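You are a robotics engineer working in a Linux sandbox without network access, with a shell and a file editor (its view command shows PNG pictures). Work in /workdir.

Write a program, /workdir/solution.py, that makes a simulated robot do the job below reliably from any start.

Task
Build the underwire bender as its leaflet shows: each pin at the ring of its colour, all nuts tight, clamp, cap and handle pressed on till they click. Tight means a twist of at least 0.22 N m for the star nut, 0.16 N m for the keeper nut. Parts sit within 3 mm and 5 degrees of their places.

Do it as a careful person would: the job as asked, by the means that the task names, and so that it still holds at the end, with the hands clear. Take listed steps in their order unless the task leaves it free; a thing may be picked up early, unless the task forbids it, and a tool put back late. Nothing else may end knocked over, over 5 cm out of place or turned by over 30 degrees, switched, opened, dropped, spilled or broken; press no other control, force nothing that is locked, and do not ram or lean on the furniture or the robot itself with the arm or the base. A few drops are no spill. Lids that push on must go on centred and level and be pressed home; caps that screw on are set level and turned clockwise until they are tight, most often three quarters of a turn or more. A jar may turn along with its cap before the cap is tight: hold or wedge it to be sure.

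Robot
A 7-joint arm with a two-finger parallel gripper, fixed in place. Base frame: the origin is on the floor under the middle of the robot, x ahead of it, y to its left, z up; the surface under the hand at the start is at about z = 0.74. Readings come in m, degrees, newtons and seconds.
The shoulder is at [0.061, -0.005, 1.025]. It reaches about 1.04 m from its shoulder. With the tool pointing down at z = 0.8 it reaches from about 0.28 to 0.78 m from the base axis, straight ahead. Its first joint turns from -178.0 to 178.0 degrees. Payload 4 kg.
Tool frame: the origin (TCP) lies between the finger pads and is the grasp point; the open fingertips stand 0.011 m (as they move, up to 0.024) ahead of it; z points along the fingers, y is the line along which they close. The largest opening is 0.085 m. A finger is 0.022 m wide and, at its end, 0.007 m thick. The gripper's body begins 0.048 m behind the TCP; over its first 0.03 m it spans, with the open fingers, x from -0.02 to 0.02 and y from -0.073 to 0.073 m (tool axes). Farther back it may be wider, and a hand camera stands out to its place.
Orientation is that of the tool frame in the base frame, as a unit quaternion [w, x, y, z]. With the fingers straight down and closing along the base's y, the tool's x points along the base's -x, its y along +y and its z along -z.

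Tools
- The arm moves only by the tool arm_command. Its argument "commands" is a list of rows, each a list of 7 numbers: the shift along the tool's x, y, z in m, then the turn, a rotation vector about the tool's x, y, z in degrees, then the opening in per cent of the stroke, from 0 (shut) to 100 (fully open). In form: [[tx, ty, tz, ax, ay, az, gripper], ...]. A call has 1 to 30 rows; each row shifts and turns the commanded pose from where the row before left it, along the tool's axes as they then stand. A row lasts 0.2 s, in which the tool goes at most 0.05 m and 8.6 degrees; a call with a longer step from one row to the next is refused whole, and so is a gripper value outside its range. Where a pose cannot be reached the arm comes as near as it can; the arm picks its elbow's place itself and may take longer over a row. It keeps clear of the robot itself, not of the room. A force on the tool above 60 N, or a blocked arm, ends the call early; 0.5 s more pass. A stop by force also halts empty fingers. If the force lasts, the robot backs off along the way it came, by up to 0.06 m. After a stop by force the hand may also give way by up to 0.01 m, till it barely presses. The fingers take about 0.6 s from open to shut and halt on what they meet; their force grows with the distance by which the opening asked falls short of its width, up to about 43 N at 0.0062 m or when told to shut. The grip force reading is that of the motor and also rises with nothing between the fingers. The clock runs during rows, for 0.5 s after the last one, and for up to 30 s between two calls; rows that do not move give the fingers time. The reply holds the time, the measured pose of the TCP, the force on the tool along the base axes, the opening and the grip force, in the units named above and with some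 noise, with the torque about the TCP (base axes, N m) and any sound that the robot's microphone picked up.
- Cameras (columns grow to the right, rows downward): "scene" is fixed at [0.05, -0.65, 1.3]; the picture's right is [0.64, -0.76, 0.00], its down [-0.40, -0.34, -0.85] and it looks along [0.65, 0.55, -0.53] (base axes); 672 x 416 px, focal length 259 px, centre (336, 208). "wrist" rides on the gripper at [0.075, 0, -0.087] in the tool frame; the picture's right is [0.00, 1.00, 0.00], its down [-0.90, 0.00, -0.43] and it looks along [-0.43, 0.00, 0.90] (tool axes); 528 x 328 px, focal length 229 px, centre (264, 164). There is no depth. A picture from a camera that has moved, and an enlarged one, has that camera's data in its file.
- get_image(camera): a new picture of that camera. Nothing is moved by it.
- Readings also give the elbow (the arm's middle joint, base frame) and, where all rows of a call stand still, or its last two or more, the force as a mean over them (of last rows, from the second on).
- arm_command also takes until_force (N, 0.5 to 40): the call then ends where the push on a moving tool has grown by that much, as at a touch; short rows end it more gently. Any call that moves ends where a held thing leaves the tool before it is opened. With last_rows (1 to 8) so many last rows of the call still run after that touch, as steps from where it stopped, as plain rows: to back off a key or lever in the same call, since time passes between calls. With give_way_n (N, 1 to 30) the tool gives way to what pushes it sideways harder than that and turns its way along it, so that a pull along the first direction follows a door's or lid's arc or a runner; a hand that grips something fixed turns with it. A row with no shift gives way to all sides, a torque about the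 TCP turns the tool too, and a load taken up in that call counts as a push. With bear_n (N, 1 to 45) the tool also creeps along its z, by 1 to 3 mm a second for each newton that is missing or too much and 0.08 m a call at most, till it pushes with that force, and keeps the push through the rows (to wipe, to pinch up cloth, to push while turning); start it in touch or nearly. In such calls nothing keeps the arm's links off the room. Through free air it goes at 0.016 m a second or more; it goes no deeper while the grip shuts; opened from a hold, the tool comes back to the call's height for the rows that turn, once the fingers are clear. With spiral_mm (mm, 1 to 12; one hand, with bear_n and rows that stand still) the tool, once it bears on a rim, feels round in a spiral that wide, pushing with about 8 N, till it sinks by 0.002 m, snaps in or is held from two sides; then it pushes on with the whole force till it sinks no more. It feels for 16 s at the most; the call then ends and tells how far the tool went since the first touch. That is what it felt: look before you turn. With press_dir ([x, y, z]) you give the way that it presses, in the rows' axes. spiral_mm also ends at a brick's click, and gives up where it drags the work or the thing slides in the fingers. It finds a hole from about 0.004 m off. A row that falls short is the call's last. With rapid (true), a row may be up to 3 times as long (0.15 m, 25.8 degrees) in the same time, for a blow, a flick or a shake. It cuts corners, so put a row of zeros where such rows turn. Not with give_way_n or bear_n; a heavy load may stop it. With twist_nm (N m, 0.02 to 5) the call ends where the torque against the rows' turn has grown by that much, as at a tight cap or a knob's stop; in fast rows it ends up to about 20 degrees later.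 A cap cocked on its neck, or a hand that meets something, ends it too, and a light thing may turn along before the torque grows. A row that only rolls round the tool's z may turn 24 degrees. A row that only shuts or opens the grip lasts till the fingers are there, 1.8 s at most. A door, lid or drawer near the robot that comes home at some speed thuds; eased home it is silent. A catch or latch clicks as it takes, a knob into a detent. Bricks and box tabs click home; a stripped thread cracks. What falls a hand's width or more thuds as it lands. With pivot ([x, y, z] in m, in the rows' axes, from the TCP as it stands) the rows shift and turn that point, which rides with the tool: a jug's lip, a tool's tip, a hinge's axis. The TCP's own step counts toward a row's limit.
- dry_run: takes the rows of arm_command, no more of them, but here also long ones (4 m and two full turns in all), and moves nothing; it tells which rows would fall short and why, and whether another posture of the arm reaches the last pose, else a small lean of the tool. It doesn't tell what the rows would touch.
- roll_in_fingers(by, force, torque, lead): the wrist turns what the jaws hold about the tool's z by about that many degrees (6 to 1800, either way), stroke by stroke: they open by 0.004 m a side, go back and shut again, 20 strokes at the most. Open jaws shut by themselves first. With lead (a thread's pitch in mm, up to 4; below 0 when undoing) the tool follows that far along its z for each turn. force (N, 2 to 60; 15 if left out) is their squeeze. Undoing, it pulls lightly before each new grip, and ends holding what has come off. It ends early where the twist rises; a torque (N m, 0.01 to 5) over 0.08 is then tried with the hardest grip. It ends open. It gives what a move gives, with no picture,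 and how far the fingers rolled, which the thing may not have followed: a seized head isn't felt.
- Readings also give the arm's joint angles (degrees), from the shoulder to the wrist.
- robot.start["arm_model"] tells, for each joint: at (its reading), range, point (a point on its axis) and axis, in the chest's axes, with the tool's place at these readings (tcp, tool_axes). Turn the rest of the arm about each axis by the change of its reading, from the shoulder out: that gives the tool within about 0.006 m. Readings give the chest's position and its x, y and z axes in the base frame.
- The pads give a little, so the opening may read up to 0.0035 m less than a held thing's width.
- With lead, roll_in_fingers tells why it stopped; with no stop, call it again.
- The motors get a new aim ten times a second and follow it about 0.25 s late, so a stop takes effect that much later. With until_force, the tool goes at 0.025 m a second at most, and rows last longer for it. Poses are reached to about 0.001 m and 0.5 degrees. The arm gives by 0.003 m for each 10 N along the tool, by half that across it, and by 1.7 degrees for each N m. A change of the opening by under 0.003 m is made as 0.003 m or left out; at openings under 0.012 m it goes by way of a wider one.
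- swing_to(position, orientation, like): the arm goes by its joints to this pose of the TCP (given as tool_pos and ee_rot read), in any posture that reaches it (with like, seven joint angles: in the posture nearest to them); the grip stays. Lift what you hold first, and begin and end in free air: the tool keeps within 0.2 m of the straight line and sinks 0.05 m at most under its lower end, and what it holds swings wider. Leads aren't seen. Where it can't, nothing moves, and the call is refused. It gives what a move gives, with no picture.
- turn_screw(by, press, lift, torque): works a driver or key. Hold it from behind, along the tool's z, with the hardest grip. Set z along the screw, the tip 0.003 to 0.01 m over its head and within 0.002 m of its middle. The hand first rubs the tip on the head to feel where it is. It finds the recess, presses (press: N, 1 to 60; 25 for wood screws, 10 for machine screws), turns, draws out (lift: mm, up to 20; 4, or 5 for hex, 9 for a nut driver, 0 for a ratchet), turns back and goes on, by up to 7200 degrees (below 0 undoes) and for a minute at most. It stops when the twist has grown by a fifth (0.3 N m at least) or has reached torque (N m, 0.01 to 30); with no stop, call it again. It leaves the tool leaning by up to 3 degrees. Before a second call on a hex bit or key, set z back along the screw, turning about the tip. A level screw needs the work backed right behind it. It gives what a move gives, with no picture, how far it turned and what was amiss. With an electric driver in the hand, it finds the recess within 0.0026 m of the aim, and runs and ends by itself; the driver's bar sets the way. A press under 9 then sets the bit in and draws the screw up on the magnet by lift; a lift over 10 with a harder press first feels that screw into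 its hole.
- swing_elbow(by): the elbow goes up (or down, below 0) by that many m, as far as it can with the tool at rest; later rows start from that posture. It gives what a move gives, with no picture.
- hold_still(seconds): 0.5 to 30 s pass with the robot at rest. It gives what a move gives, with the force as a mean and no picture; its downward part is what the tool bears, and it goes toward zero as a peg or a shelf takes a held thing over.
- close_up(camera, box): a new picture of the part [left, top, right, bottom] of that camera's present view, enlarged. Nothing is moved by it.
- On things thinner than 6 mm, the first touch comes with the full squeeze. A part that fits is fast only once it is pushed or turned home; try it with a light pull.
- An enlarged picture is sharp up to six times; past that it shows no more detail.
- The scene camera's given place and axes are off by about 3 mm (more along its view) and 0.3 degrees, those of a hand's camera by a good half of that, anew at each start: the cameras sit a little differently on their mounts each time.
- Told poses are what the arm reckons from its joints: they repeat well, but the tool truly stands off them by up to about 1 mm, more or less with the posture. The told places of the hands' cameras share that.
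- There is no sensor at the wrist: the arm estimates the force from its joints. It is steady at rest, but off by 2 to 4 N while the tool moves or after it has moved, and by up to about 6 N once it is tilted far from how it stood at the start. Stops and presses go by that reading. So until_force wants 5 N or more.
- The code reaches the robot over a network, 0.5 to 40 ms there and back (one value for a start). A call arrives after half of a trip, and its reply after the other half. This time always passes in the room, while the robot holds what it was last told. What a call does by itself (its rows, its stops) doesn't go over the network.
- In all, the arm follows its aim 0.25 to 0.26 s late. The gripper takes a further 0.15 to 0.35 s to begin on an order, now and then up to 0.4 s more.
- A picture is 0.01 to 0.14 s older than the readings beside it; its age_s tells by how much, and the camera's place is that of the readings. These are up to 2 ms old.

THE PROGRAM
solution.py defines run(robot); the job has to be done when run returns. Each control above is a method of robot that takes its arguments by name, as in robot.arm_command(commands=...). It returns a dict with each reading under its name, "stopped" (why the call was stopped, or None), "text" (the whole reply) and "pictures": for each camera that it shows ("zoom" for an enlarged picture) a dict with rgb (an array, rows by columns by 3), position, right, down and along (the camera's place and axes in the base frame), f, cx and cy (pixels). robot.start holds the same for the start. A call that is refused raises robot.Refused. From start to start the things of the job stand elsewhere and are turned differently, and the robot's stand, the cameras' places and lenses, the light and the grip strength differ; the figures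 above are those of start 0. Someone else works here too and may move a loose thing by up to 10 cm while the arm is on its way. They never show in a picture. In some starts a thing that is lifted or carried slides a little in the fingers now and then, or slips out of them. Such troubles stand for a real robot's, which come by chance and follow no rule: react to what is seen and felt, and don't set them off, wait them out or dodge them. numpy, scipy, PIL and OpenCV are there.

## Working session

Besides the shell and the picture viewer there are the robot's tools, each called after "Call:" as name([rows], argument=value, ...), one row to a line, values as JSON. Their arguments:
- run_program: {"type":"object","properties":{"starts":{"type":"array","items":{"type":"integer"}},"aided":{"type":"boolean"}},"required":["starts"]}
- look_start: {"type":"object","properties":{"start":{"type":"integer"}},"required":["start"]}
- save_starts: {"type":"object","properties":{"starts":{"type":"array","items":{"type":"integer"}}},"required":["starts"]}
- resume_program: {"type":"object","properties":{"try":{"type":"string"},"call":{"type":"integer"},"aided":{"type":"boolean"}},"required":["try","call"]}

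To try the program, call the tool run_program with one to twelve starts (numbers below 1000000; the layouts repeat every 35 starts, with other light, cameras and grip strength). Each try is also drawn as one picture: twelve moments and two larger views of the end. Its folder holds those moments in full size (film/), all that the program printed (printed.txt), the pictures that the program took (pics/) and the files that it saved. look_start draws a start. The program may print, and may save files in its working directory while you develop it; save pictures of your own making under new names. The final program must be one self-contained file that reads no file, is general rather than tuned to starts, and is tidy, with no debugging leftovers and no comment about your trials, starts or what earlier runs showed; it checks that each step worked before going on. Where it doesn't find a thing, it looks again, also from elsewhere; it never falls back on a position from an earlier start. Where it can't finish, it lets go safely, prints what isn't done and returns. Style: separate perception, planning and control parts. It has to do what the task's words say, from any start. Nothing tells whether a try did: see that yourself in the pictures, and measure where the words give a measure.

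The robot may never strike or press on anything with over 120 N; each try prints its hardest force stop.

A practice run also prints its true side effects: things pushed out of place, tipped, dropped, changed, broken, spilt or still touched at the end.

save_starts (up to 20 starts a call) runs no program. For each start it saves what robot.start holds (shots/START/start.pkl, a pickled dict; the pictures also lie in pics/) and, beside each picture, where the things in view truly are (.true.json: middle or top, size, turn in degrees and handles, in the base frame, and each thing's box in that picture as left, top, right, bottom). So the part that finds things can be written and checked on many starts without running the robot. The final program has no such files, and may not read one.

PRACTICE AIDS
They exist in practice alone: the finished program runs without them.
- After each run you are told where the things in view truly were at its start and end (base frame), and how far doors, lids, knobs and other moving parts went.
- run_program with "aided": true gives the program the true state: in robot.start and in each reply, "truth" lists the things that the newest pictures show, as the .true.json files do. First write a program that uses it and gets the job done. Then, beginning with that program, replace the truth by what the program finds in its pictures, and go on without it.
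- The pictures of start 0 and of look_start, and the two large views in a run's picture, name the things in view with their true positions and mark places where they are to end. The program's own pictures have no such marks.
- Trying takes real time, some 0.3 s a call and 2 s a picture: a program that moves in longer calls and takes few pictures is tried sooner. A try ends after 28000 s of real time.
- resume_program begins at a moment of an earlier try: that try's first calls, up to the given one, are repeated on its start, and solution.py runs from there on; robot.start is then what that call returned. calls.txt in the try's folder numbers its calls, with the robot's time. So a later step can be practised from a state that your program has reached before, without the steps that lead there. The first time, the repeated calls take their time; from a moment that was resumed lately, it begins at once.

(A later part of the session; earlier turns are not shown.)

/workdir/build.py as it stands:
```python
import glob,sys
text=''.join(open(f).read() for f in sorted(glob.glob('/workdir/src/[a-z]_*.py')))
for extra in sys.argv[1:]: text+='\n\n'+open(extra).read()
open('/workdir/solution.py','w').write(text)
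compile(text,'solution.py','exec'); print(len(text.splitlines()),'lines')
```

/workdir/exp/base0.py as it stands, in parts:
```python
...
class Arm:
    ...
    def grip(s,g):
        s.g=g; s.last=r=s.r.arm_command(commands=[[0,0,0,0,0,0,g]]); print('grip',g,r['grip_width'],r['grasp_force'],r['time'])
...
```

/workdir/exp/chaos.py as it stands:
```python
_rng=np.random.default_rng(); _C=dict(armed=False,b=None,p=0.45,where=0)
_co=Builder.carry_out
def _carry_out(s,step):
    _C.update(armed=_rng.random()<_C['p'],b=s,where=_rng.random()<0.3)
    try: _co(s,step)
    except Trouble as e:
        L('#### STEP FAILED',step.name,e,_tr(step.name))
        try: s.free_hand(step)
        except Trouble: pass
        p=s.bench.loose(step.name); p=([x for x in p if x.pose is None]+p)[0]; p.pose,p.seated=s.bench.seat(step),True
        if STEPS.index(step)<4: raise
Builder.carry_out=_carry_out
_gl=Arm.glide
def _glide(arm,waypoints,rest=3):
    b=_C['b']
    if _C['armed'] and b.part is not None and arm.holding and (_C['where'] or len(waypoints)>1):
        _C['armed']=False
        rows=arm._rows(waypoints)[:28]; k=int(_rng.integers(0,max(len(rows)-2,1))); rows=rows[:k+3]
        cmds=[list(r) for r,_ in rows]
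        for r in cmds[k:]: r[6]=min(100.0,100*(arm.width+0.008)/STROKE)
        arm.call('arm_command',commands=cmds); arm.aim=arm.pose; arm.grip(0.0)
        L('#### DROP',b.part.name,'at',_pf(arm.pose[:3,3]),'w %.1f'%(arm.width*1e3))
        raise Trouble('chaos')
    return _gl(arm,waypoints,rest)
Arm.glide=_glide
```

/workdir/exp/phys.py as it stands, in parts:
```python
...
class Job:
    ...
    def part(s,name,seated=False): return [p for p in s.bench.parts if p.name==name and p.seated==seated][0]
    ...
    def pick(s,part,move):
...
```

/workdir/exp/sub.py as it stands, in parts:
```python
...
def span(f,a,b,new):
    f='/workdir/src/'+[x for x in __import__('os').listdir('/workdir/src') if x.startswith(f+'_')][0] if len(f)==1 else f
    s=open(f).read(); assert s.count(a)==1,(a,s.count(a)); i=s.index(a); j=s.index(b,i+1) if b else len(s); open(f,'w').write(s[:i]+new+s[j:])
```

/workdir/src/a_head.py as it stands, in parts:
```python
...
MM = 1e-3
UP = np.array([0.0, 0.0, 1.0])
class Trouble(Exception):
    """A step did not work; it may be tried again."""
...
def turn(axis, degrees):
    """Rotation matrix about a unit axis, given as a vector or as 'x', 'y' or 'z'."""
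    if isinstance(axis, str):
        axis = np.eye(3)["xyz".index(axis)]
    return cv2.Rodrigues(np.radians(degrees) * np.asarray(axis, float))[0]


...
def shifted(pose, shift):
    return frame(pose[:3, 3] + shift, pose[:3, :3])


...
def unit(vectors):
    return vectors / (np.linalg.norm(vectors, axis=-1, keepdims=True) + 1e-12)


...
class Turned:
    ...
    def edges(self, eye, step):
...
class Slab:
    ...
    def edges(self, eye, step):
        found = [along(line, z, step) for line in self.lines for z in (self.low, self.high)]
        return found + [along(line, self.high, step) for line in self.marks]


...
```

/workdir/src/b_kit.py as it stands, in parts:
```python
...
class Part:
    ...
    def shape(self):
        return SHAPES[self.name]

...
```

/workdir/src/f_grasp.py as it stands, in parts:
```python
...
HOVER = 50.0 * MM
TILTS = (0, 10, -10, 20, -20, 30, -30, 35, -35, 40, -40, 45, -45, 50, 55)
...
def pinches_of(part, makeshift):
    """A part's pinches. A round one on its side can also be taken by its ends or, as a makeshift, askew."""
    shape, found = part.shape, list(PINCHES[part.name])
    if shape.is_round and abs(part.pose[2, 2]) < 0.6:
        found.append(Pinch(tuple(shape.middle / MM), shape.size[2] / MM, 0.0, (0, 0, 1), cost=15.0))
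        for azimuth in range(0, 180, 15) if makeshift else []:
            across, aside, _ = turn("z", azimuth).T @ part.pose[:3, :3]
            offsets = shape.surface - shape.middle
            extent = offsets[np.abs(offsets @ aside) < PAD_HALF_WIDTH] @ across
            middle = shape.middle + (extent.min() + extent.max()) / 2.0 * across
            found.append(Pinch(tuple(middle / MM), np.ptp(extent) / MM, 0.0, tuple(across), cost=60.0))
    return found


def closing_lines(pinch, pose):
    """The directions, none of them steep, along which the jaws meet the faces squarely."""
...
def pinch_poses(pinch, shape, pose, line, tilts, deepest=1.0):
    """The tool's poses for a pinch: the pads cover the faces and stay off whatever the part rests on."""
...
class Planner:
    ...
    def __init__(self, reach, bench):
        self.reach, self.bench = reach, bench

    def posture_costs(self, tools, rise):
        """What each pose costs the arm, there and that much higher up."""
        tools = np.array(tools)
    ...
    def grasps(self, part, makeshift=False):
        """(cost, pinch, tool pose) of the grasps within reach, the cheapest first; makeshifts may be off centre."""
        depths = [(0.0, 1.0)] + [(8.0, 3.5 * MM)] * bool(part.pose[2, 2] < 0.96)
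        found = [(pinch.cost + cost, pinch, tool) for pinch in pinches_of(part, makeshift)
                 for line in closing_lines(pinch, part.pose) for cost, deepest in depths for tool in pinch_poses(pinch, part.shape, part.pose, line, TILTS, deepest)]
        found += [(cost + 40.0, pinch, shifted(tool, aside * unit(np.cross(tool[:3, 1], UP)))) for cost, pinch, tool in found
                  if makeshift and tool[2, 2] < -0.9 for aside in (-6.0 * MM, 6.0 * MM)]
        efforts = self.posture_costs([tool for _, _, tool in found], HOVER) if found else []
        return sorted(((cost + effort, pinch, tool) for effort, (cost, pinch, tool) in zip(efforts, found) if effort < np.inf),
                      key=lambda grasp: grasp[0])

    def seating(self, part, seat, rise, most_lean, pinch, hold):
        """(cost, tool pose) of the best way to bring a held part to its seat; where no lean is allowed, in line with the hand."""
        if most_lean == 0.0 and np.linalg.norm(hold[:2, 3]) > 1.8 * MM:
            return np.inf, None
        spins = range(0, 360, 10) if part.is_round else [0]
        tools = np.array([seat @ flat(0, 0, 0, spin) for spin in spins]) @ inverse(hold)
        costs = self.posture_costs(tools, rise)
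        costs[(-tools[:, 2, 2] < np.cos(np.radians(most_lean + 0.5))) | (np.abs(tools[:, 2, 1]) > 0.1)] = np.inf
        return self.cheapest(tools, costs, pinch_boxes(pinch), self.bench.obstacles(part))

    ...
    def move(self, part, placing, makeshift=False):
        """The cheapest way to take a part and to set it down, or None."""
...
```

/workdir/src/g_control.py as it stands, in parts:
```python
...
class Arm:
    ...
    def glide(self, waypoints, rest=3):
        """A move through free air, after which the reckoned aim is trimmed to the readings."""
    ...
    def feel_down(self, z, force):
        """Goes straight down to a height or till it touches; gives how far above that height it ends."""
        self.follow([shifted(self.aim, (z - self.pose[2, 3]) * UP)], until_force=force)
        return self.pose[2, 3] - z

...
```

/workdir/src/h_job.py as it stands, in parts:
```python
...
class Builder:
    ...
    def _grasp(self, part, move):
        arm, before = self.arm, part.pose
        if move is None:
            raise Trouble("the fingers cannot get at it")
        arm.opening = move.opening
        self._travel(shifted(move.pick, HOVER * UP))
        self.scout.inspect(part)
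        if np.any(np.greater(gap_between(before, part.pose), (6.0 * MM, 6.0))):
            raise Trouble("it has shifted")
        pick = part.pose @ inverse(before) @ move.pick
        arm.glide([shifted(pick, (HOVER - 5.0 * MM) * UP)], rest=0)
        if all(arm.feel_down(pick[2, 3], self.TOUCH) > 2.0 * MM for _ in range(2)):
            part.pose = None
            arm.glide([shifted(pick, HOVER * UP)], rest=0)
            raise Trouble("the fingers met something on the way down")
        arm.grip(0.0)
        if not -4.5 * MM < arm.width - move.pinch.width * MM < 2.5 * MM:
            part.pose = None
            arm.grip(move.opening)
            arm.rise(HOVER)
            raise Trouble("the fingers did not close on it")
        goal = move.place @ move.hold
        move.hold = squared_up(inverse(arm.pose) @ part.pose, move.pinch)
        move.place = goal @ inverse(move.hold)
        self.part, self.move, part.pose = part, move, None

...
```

Call:
run_program(starts=[95,96,97,98,99,100,101,102,103,104], aided=true)

```text
start 95: the program ran to its end; ended at 1319 s after 562 calls; force stops 0; side effects: none; picture: runs/030_start95/film.png
truly, at the start (base frame, m): thrust washer middle [0.638, -0.003, 0.744], turned -98.0 degrees; bending arm middle [0.534, 0.287, 0.757], turned -178.0 degrees; black lock pin middle [0.529, -0.15, 0.766], turned -12.0 degrees; green stop pin middle [0.559, -0.097, 0.78], turned -90.0 degrees; red stop pin middle [0.603, -0.097, 0.78], turned -90.0 degrees; wire former middle [0.701, 0.344, 0.751], turned -92.0 degrees; bending roller middle [0.44, 0.472, 0.747], turned 34.0 degrees; guide roller middle [0.552, -0.044, 0.747], turned -20.0 degrees; guide roller middle [0.361, 0.084, 0.747], turned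 148.0 degrees; guide roller middle [0.406, -0.027, 0.747], turned 138.0 degrees; keeper plate middle [0.406, -0.282, 0.744], turned -177.0 degrees; star nut middle [0.409, 0.346, 0.749], turned 50.0 degrees; wire clamp middle [0.415, 0.295, 0.748], turned 83.0 degrees; roller cap middle [0.587, 0.345, 0.746], turned 148.0 degrees; arm handle middle [0.609, -0.241, 0.752], turned -59.0 degrees; keeper nut middle [0.379, -0.107, 0.749], turned 152.0 degrees
truly, at the end (base frame, m): bending arm middle [0.52, 0.028, 0.781], turned -89.0 degrees; black lock pin middle [0.52, -0.006, 0.772], turned -40.0 degrees; green stop pin middle [0.593, 0.065, 0.762], turned -69.0 degrees; red stop pin middle [0.587, 0.13, 0.762], turned -70.0 degrees; wire former middle [0.519, 0.079, 0.785], turned -90.0 degrees; bending roller middle [0.52, 0.029, 0.781], turned 74.0 degrees; guide roller middle [0.48, 0.215, 0.78], turned 112.0 degrees; keeper plate middle [0.467, 0.191, 0.791], turned -90.0 degrees; star nut middle [0.519, 0.091, 0.805], turned -11.0 degrees; wire clamp middle [0.483, 0.097, 0.793], turned 11.0 degrees; roller cap middle [0.52, 0.028, 0.796], turned 158.0 degrees; arm handle middle [0.52, -0.04, 0.805], turned 18.0 degrees; keeper nut middle [0.48, 0.165, 0.804], turned -119.0 degrees; keeper nut middle [0.48, 0.215, 0.804], turned 67.0 degrees; underwire bender leaflet middle [0.791, 0.05, 0.873], turned -90.0 degrees; yellow plug middle [0.575, -0.325, 0.747], turned -90.0 degrees
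arm handle: a free move fell short (stopped in row 1: the held thing left the tool; the commanded pose is now the measured one); trying again
keeper plate: a free move fell short (stopped in row 1: the held thing left the tool; the commanded pose is now the measured one); trying again
The bender is built.

start 96: the program ran to its end; ended at 1198 s after 475 calls; force stops 0; side effects: none; picture: runs/030_start96/film.png
truly, at the start (base frame, m): thrust washer middle [0.717, 0.308, 0.744], turned 84.0 degrees; bending arm middle [0.511, -0.083, 0.757], turned -84.0 degrees; black lock pin middle [0.678, -0.086, 0.766], turned 161.0 degrees; green stop pin middle [0.659, -0.147, 0.78], turned -90.0 degrees; red stop pin middle [0.703, -0.147, 0.78], turned -90.0 degrees; wire former middle [0.463, 0.142, 0.751], turned 171.0 degrees; bending roller middle [0.636, 0.325, 0.747], turned 4.0 degrees; guide roller middle [0.51, -0.334, 0.747], turned -60.0 degrees; guide roller middle [0.744, 0.087, 0.747], turned -149.0 degrees; guide roller middle [0.75, -0.086, 0.747], turned 50.0 degrees; keeper plate middle [0.565, -0.252, 0.744], turned 170.0 degrees; star nut middle [0.53, 0.239, 0.749], turned 135.0 degrees; wire clamp middle [0.464, 0.312, 0.748], turned -134.0 degrees; roller cap middle [0.58, 0.43, 0.746], turned 177.0 degrees; arm handle middle [0.735, -0.21, 0.752], turned 177.0 degrees; keeper nut middle [0.673, -0.263, 0.749], turned 10.0 degrees
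truly, at the end (base frame, m): bending arm middle [0.62, -0.022, 0.781], turned -89.0 degrees; black lock pin middle [0.62, -0.056, 0.772], turned 122.0 degrees; green stop pin middle [0.693, 0.014, 0.762], turned -80.0 degrees; red stop pin middle [0.687, 0.08, 0.762], turned -70.0 degrees; wire former middle [0.619, 0.029, 0.785], turned -90.0 degrees; bending roller middle [0.62, -0.022, 0.781], turned 23.0 degrees; guide roller middle [0.58, 0.165, 0.78], turned 20.0 degrees; guide roller middle [0.58, 0.115, 0.78], turned 71.0 degrees; keeper plate middle [0.567, 0.14, 0.791], turned -90.0 degrees; star nut middle [0.619, 0.041, 0.805], turned 90.0 degrees; wire clamp middle [0.583, 0.047, 0.793], turned 156.0 degrees; roller cap middle [0.62, -0.022, 0.796], turned 98.0 degrees; arm handle middle [0.62, -0.09, 0.805], turned -87.0 degrees; keeper nut middle [0.58, 0.165, 0.804], turned 81.0 degrees; keeper nut middle [0.58, 0.115, 0.804], turned 41.0 degrees; underwire bender leaflet middle [0.882, 0.034, 0.873], turned -89.0 degrees
guide roller: the fingers met something on the way down; trying again
The bender is built.

start 97: the program ran to its end; ended at 1157 s after 464 calls; force stops 0; side effects: none; picture: runs/030_start97/film.png
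truly, at the start (base frame, m): thrust washer middle [0.527, 0.193, 0.744], turned -75.0 degrees; bending arm middle [0.537, 0.069, 0.757], turned -84.0 degrees; black lock pin middle [0.673, 0.005, 0.766], turned 88.0 degrees; green stop pin middle [0.709, -0.047, 0.78], turned -90.0 degrees; red stop pin middle [0.753, -0.047, 0.78], turned -90.0 degrees; wire former middle [0.751, 0.453, 0.751], turned -146.0 degrees; bending roller middle [0.506, 0.417, 0.747], turned -65.0 degrees; guide roller middle [0.779, 0.203, 0.747], turned 100.0 degrees; guide roller middle [0.725, -0.161, 0.747], turned 121.0 degrees; guide roller middle [0.611, -0.003, 0.747], turned -150.0 degrees; keeper plate middle [0.543, -0.088, 0.744], turned 5.0 degrees; star nut middle [0.636, 0.353, 0.749], turned -133.0 degrees; wire clamp middle [0.576, 0.35, 0.748], turned -20.0 degrees; roller cap middle [0.666, 0.425, 0.746], turned -13.0 degrees; arm handle middle [0.789, -0.198, 0.752], turned -115.0 degrees; keeper nut middle [0.78, -0.114, 0.749], turned -125.0 degrees
truly, at the end (base frame, m): bending arm middle [0.669, 0.078, 0.781], turned -89.0 degrees; black lock pin middle [0.669, 0.044, 0.771], turned 137.0 degrees; green stop pin middle [0.743, 0.114, 0.762], turned -80.0 degrees; red stop pin middle [0.737, 0.18, 0.762], turned -80.0 degrees; wire former middle [0.669, 0.129, 0.785], turned -90.0 degrees; bending roller middle [0.669, 0.079, 0.781], turned -16.0 degrees; guide roller middle [0.63, 0.265, 0.78], turned 171.0 degrees; guide roller middle [0.63, 0.215, 0.78], turned 150.0 degrees; keeper plate middle [0.617, 0.24, 0.791], turned -90.0 degrees; star nut middle [0.669, 0.141, 0.805], turned -176.0 degrees; wire clamp middle [0.633, 0.147, 0.793], turned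 -80.0 degrees; roller cap middle [0.669, 0.078, 0.796], turned -13.0 degrees; arm handle middle [0.67, 0.01, 0.805], turned 122.0 degrees; keeper nut middle [0.63, 0.215, 0.804], turned -52.0 degrees; keeper nut middle [0.63, 0.265, 0.804], turned 3.0 degrees; underwire bender leaflet middle [0.918, 0.154, 0.873], turned -89.0 degrees
The bender is built.

start 98: the program ran to its end; ended at 1246 s after 505 calls; force stops 0; side effects: none; picture: runs/030_start98/film.png
truly, at the start (base frame, m): thrust washer middle [0.412, 0.462, 0.744], turned 81.0 degrees; bending arm middle [0.377, 0.204, 0.757], turned 120.0 degrees; black lock pin middle [0.429, -0.071, 0.766], turned -68.0 degrees; green stop pin middle [0.559, -0.097, 0.78], turned -90.0 degrees; red stop pin middle [0.603, -0.097, 0.78], turned -90.0 degrees; wire former middle [0.716, 0.387, 0.751], turned 76.0 degrees; bending roller middle [0.351, 0.461, 0.747], turned 83.0 degrees; guide roller middle [0.449, -0.139, 0.747], turned -136.0 degrees; guide roller middle [0.375, 0.05, 0.747], turned -25.0 degrees; guide roller middle [0.634, -0.025, 0.747], turned 39.0 degrees; keeper plate middle [0.481, -0.226, 0.744], turned 151.0 degrees; star nut middle [0.571, 0.329, 0.749], turned 101.0 degrees; wire clamp middle [0.383, 0.323, 0.748], turned 69.0 degrees; roller cap middle [0.47, 0.286, 0.746], turned -153.0 degrees; arm handle middle [0.617, -0.242, 0.752], turned -90.0 degrees; keeper nut middle [0.527, -0.154, 0.749], turned 2.0 degrees
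truly, at the end (base frame, m): bending arm middle [0.52, 0.028, 0.781], turned -90.0 degrees; black lock pin middle [0.519, -0.006, 0.771], turned -18.0 degrees; green stop pin middle [0.593, 0.064, 0.762], turned -70.0 degrees; red stop pin middle [0.587, 0.13, 0.762], turned -69.0 degrees; wire former middle [0.519, 0.079, 0.785], turned -90.0 degrees; bending roller middle [0.519, 0.028, 0.781], turned 162.0 degrees; guide roller middle [0.48, 0.215, 0.78], turned 119.0 degrees; keeper plate middle [0.467, 0.19, 0.791], turned -90.0 degrees; star nut middle [0.519, 0.091, 0.805], turned 58.0 degrees; wire clamp middle [0.483, 0.097, 0.793], turned 0.0 degrees; roller cap middle [0.52, 0.028, 0.796], turned -143.0 degrees; arm handle middle [0.52, -0.04, 0.805], turned -180.0 degrees; keeper nut middle [0.48, 0.165, 0.804], turned 93.0 degrees; keeper nut middle [0.48, 0.215, 0.804], turned -97.0 degrees; underwire bender leaflet middle [0.786, 0.091, 0.873], turned -92.0 degrees; yellow plug middle [0.575, -0.325, 0.747], turned -90.0 degrees
guide roller: a free move fell short (stopped in row 7: the held thing left the tool; the commanded pose is now the measured one); trying again
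The bender is built.

start 99: the program ran to its end; ended at 1124 s after 442 calls; force stops 0; side effects: none; picture: runs/030_start99/film.png
truly, at the start (base frame, m): thrust washer middle [0.507, 0.305, 0.744], turned 176.0 degrees; bending arm middle [0.717, 0.384, 0.757], turned -11.0 degrees; black lock pin middle [0.479, -0.073, 0.766], turned -89.0 degrees; green stop pin middle [0.609, -0.147, 0.78], turned -90.0 degrees; red stop pin middle [0.653, -0.147, 0.78], turned -90.0 degrees; wire former middle [0.643, 0.264, 0.751], turned 109.0 degrees; bending roller middle [0.411, 0.331, 0.747], turned 89.0 degrees; guide roller middle [0.423, 0.115, 0.747], turned -63.0 degrees; guide roller middle [0.668, -0.267, 0.747], turned -100.0 degrees; guide roller middle [0.449, 0.069, 0.747], turned 170.0 degrees; keeper plate middle [0.507, -0.162, 0.744], turned -54.0 degrees; star nut middle [0.531, 0.238, 0.749], turned -104.0 degrees; wire clamp middle [0.443, 0.234, 0.748], turned -158.0 degrees; roller cap middle [0.509, 0.403, 0.746], turned 14.0 degrees; arm handle middle [0.672, -0.105, 0.771], turned -105.0 degrees; keeper nut middle [0.551, -0.254, 0.749], turned -82.0 degrees
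truly, at the end (base frame, m): bending arm middle [0.57, -0.022, 0.781], turned -89.0 degrees; black lock pin middle [0.569, -0.056, 0.771], turned -128.0 degrees; green stop pin middle [0.643, 0.014, 0.762], turned -70.0 degrees; red stop pin middle [0.636, 0.08, 0.762], turned -70.0 degrees; wire former middle [0.569, 0.03, 0.785], turned -90.0 degrees; bending roller middle [0.57, -0.022, 0.781], turned 139.0 degrees; guide roller middle [0.53, 0.165, 0.78], turned -39.0 degrees; guide roller middle [0.53, 0.115, 0.78], turned 130.0 degrees; keeper plate middle [0.517, 0.139, 0.791], turned -90.0 degrees; star nut middle [0.569, 0.041, 0.805], turned -155.0 degrees; wire clamp middle [0.533, 0.047, 0.793], turned 142.0 degrees; roller cap middle [0.57, -0.022, 0.796], turned -66.0 degrees; arm handle middle [0.57, -0.09, 0.805], turned -35.0 degrees; keeper nut middle [0.53, 0.165, 0.804], turned -3.0 degrees; keeper nut middle [0.53, 0.115, 0.804], turned 163.0 degrees; underwire bender leaflet middle [0.839, 0.045, 0.873], turned -89.0 degrees
The bender is built.

start 100: the program ran to its end; ended at 1298 s after 517 calls; force stops 0; side effects: none; picture: runs/030_start100/film.png
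truly, at the start (base frame, m): thrust washer middle [0.583, 0.522, 0.744], turned -144.0 degrees; bending arm middle [0.547, 0.306, 0.757], turned -9.0 degrees; black lock pin middle [0.416, -0.005, 0.766], turned -179.0 degrees; green stop pin middle [0.559, -0.047, 0.78], turned -90.0 degrees; red stop pin middle [0.603, -0.047, 0.78], turned -90.0 degrees; wire former middle [0.56, 0.41, 0.751], turned -93.0 degrees; bending roller middle [0.651, 0.412, 0.747], turned 3.0 degrees; guide roller middle [0.363, -0.205, 0.747], turned -77.0 degrees; guide roller middle [0.621, 0.003, 0.747], turned -177.0 degrees; guide roller middle [0.558, -0.161, 0.747], turned 135.0 degrees; keeper plate middle [0.472, -0.204, 0.744], turned 115.0 degrees; star nut middle [0.454, 0.425, 0.749], turned 124.0 degrees; wire clamp middle [0.377, 0.486, 0.748], turned 83.0 degrees; roller cap middle [0.471, 0.532, 0.746], turned -68.0 degrees; arm handle middle [0.723, -0.151, 0.752], turned -124.0 degrees; keeper nut middle [0.517, -0.115, 0.749], turned -110.0 degrees
truly, at the end (base frame, m): bending arm middle [0.519, 0.078, 0.781], turned -90.0 degrees; black lock pin middle [0.519, 0.044, 0.771], turned -125.0 degrees; green stop pin middle [0.593, 0.115, 0.762], turned -69.0 degrees; red stop pin middle [0.587, 0.18, 0.762], turned -70.0 degrees; wire former middle [0.519, 0.13, 0.785], turned -90.0 degrees; bending roller middle [0.52, 0.078, 0.781], turned -118.0 degrees; guide roller middle [0.453, 0.24, 0.78], turned -46.0 degrees; guide roller middle [0.48, 0.215, 0.78], turned 77.0 degrees; guide roller middle [0.48, 0.265, 0.78], turned -166.0 degrees; keeper plate middle [0.467, 0.241, 0.791], turned -90.0 degrees; star nut middle [0.519, 0.141, 0.805], turned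 75.0 degrees; wire clamp middle [0.483, 0.147, 0.793], turned -6.0 degrees; roller cap middle [0.519, 0.078, 0.796], turned -74.0 degrees; arm handle middle [0.52, 0.01, 0.805], turned 122.0 degrees; keeper nut middle [0.48, 0.215, 0.804], turned -21.0 degrees; keeper nut middle [0.48, 0.265, 0.804], turned 68.0 degrees
keeper nut: it is not where it was seen; trying again
The bender is built.

start 101: the program ran to its end; ended at 1666 s after 712 calls; force stops 0; side effects: none; picture: runs/030_start101/film.png
truly, at the start (base frame, m): thrust washer middle [0.528, 0.422, 0.744], turned -19.0 degrees; bending arm middle [0.397, 0.319, 0.757], turned 88.0 degrees; black lock pin middle [0.5, 0.002, 0.766], turned 101.0 degrees; green stop pin middle [0.609, -0.047, 0.78], turned -90.0 degrees; red stop pin middle [0.653, -0.047, 0.78], turned -90.0 degrees; wire former middle [0.662, 0.496, 0.751], turned -66.0 degrees; bending roller middle [0.45, 0.297, 0.747], turned -102.0 degrees; guide roller middle [0.433, 0.138, 0.747], turned 83.0 degrees; guide roller middle [0.415, -0.267, 0.747], turned 149.0 degrees; guide roller middle [0.562, -0.231, 0.747], turned -20.0 degrees; keeper plate middle [0.442, 0.032, 0.744], turned 108.0 degrees; star nut middle [0.581, 0.347, 0.749], turned -56.0 degrees; wire clamp middle [0.463, 0.415, 0.748], turned -52.0 degrees; roller cap middle [0.481, 0.489, 0.746], turned -78.0 degrees; arm handle middle [0.635, -0.207, 0.752], turned 137.0 degrees; keeper nut middle [0.464, -0.149, 0.749], turned -46.0 degrees
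truly, at the end (base frame, m): bending arm middle [0.569, 0.078, 0.781], turned -90.0 degrees; black lock pin middle [0.569, 0.044, 0.771], turned 151.0 degrees; green stop pin middle [0.643, 0.114, 0.762], turned -79.0 degrees; red stop pin middle [0.637, 0.18, 0.762], turned -59.0 degrees; wire former middle [0.569, 0.129, 0.785], turned -90.0 degrees; bending roller middle [0.569, 0.079, 0.781], turned -52.0 degrees; guide roller middle [0.531, 0.265, 0.78], turned -132.0 degrees; guide roller middle [0.53, 0.216, 0.78], turned -30.0 degrees; keeper plate middle [0.516, 0.24, 0.791], turned -90.0 degrees; star nut middle [0.569, 0.141, 0.805], turned -86.0 degrees; wire clamp middle [0.533, 0.147, 0.793], turned -132.0 degrees; roller cap middle [0.569, 0.078, 0.796], turned -86.0 degrees; arm handle middle [0.57, 0.01, 0.805], turned 3.0 degrees; keeper nut middle [0.53, 0.265, 0.804], turned 20.0 degrees; keeper nut middle [0.53, 0.215, 0.804], turned 94.0 degrees; underwire bender leaflet middle [0.803, 0.186, 0.873], turned -92.0 degrees
arm handle: the fingers did not close on it; trying again
arm handle: the fingers did not close on it; trying again
arm handle: the fingers did not close on it; trying again
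arm handle: the fingers did not close on it; trying again
arm handle: a free move fell short (stopped in row 4: the held thing left the tool; the commanded pose is now the measured one); trying again
roller cap: a free move fell short (stopped in row 4: the held thing left the tool; the commanded pose is now the measured one); trying again
The bender is built.

start 102: the program ran to its end; ended at 1200 s after 485 calls; force stops 0; side effects: none; picture: runs/030_start102/film.png
truly, at the start (base frame, m): thrust washer middle [0.433, 0.053, 0.744], turned 67.0 degrees; bending arm middle [0.621, 0.284, 0.757], turned -10.0 degrees; black lock pin middle [0.599, -0.052, 0.766], turned 91.0 degrees; green stop pin middle [0.609, -0.097, 0.78], turned -90.0 degrees; red stop pin middle [0.653, -0.097, 0.78], turned -90.0 degrees; wire former middle [0.762, 0.394, 0.751], turned 89.0 degrees; bending roller middle [0.406, 0.122, 0.747], turned 64.0 degrees; guide roller middle [0.696, -0.038, 0.747], turned -53.0 degrees; guide roller middle [0.476, -0.061, 0.747], turned -129.0 degrees; guide roller middle [0.407, -0.114, 0.747], turned -67.0 degrees; keeper plate middle [0.479, -0.166, 0.744], turned -154.0 degrees; star nut middle [0.541, 0.44, 0.749], turned 1.0 degrees; wire clamp middle [0.425, 0.479, 0.748], turned 88.0 degrees; roller cap middle [0.492, 0.445, 0.746], turned -81.0 degrees; arm handle middle [0.729, -0.153, 0.752], turned -68.0 degrees; keeper nut middle [0.598, -0.204, 0.749], turned 7.0 degrees
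truly, at the end (base frame, m): bending arm middle [0.569, 0.028, 0.781], turned -90.0 degrees; black lock pin middle [0.569, -0.006, 0.771], turned 141.0 degrees; green stop pin middle [0.643, 0.064, 0.762], turned -69.0 degrees; red stop pin middle [0.637, 0.13, 0.762], turned -70.0 degrees; wire former middle [0.569, 0.08, 0.785], turned -91.0 degrees; bending roller middle [0.569, 0.028, 0.781], turned 133.0 degrees; guide roller middle [0.504, 0.19, 0.78], turned 57.0 degrees; guide roller middle [0.53, 0.215, 0.78], turned -69.0 degrees; keeper plate middle [0.517, 0.19, 0.791], turned -90.0 degrees; star nut middle [0.569, 0.091, 0.805], turned -52.0 degrees; wire clamp middle [0.533, 0.098, 0.793], turned 7.0 degrees; roller cap middle [0.569, 0.028, 0.796], turned -91.0 degrees; arm handle middle [0.569, -0.04, 0.805], turned 72.0 degrees; keeper nut middle [0.53, 0.215, 0.804], turned 76.0 degrees; keeper nut middle [0.53, 0.165, 0.804], turned -147.0 degrees; underwire bender leaflet middle [0.831, 0.103, 0.873], turned -90.0 degrees
thrust washer: the fingers did not close on it; trying again
The bender is built.

start 103: the program ran to its end; ended at 1125 s after 439 calls; force stops 0; side effects: none; picture: runs/030_start103/film.png
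truly, at the start (base frame, m): thrust washer middle [0.503, 0.199, 0.744], turned 74.0 degrees; bending arm middle [0.609, 0.316, 0.757], turned 11.0 degrees; black lock pin middle [0.771, 0.023, 0.766], turned 54.0 degrees; green stop pin middle [0.709, -0.047, 0.78], turned -90.0 degrees; red stop pin middle [0.753, -0.047, 0.78], turned -90.0 degrees; wire former middle [0.841, 0.458, 0.751], turned -47.0 degrees; bending roller middle [0.498, 0.402, 0.747], turned 93.0 degrees; guide roller middle [0.54, -0.176, 0.747], turned 175.0 degrees; guide roller middle [0.544, 0.05, 0.747], turned 22.0 degrees; keeper plate middle [0.885, -0.137, 0.744], turned 161.0 degrees; star nut middle [0.655, 0.432, 0.749], turned 12.0 degrees; wire clamp middle [0.555, 0.44, 0.748], turned 37.0 degrees; roller cap middle [0.605, 0.414, 0.746], turned -89.0 degrees; arm handle middle [0.801, -0.151, 0.771], turned -91.0 degrees; keeper nut middle [0.629, -0.032, 0.749], turned -108.0 degrees; keeper nut middle [0.582, -0.047, 0.749], turned -42.0 degrees
truly, at the end (base frame, m): bending arm middle [0.67, 0.078, 0.781], turned -90.0 degrees; black lock pin middle [0.669, 0.044, 0.771], turned 104.0 degrees; green stop pin middle [0.743, 0.115, 0.762], turned -80.0 degrees; red stop pin middle [0.737, 0.18, 0.762], turned -80.0 degrees; wire former middle [0.669, 0.129, 0.785], turned -90.0 degrees; bending roller middle [0.669, 0.078, 0.781], turned 143.0 degrees; guide roller middle [0.63, 0.265, 0.78], turned -126.0 degrees; keeper plate middle [0.618, 0.24, 0.791], turned -90.0 degrees; star nut middle [0.669, 0.141, 0.805], turned -43.0 degrees; wire clamp middle [0.633, 0.147, 0.793], turned -33.0 degrees; roller cap middle [0.67, 0.078, 0.796], turned -88.0 degrees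; arm handle middle [0.67, 0.01, 0.805], turned -81.0 degrees; keeper nut middle [0.63, 0.215, 0.804], turned -49.0 degrees; keeper nut middle [0.63, 0.265, 0.804], turned 16.0 degrees; underwire bender leaflet middle [0.932, 0.152, 0.873], turned -92.0 degrees; yellow plug middle [0.725, -0.275, 0.747], turned -90.0 degrees
The bender is built.

start 104: the program ran to its end; ended at 1422 s after 584 calls; force stops 0; side effects: none; picture: runs/030_start104/film.png
truly, at the start (base frame, m): thrust washer middle [0.453, 0.191, 0.744], turned -135.0 degrees; bending arm middle [0.477, 0.38, 0.757], turned -28.0 degrees; black lock pin middle [0.519, 0.045, 0.766], turned -91.0 degrees; green stop pin middle [0.609, 0.003, 0.78], turned -90.0 degrees; red stop pin middle [0.653, 0.003, 0.78], turned -90.0 degrees; wire former middle [0.702, 0.537, 0.751], turned 116.0 degrees; bending roller middle [0.441, 0.293, 0.747], turned 146.0 degrees; guide roller middle [0.7, 0.179, 0.747], turned 6.0 degrees; guide roller middle [0.505, -0.17, 0.747], turned -68.0 degrees; guide roller middle [0.464, 0.091, 0.747], turned -100.0 degrees; keeper plate middle [0.451, 0.02, 0.744], turned 56.0 degrees; star nut middle [0.526, 0.505, 0.749], turned -102.0 degrees; wire clamp middle [0.575, 0.546, 0.748], turned -104.0 degrees; roller cap middle [0.469, 0.549, 0.746], turned -160.0 degrees; arm handle middle [0.749, -0.097, 0.752], turned 112.0 degrees; keeper nut middle [0.676, 0.071, 0.749], turned -7.0 degrees
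truly, at the end (base frame, m): bending arm middle [0.57, 0.128, 0.781], turned -89.0 degrees; black lock pin middle [0.571, 0.094, 0.772], turned -56.0 degrees; green stop pin middle [0.643, 0.165, 0.762], turned -80.0 degrees; red stop pin middle [0.637, 0.23, 0.762], turned -70.0 degrees; wire former middle [0.569, 0.179, 0.785], turned -90.0 degrees; bending roller middle [0.57, 0.128, 0.781], turned -163.0 degrees; guide roller middle [0.53, 0.315, 0.78], turned -8.0 degrees; keeper plate middle [0.517, 0.29, 0.791], turned -90.0 degrees; star nut middle [0.569, 0.191, 0.805], turned -150.0 degrees; wire clamp middle [0.533, 0.196, 0.793], turned -172.0 degrees; roller cap middle [0.57, 0.128, 0.796], turned -170.0 degrees; arm handle middle [0.572, 0.06, 0.805], turned 178.0 degrees; keeper nut middle [0.53, 0.265, 0.804], turned 93.0 degrees; keeper nut middle [0.53, 0.315, 0.804], turned 43.0 degrees; underwire bender leaflet middle [0.831, 0.203, 0.873], turned -90.0 degrees; yellow plug middle [0.625, -0.225, 0.747], turned -90.0 degrees
black lock pin: a free move fell short (stopped in row 1: the held thing left the tool; the commanded pose is now the measured one); trying again
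arm handle: a free move fell short (stopped in row 14: the held thing left the tool; the commanded pose is now the measured one); trying again
The bender is built.
```

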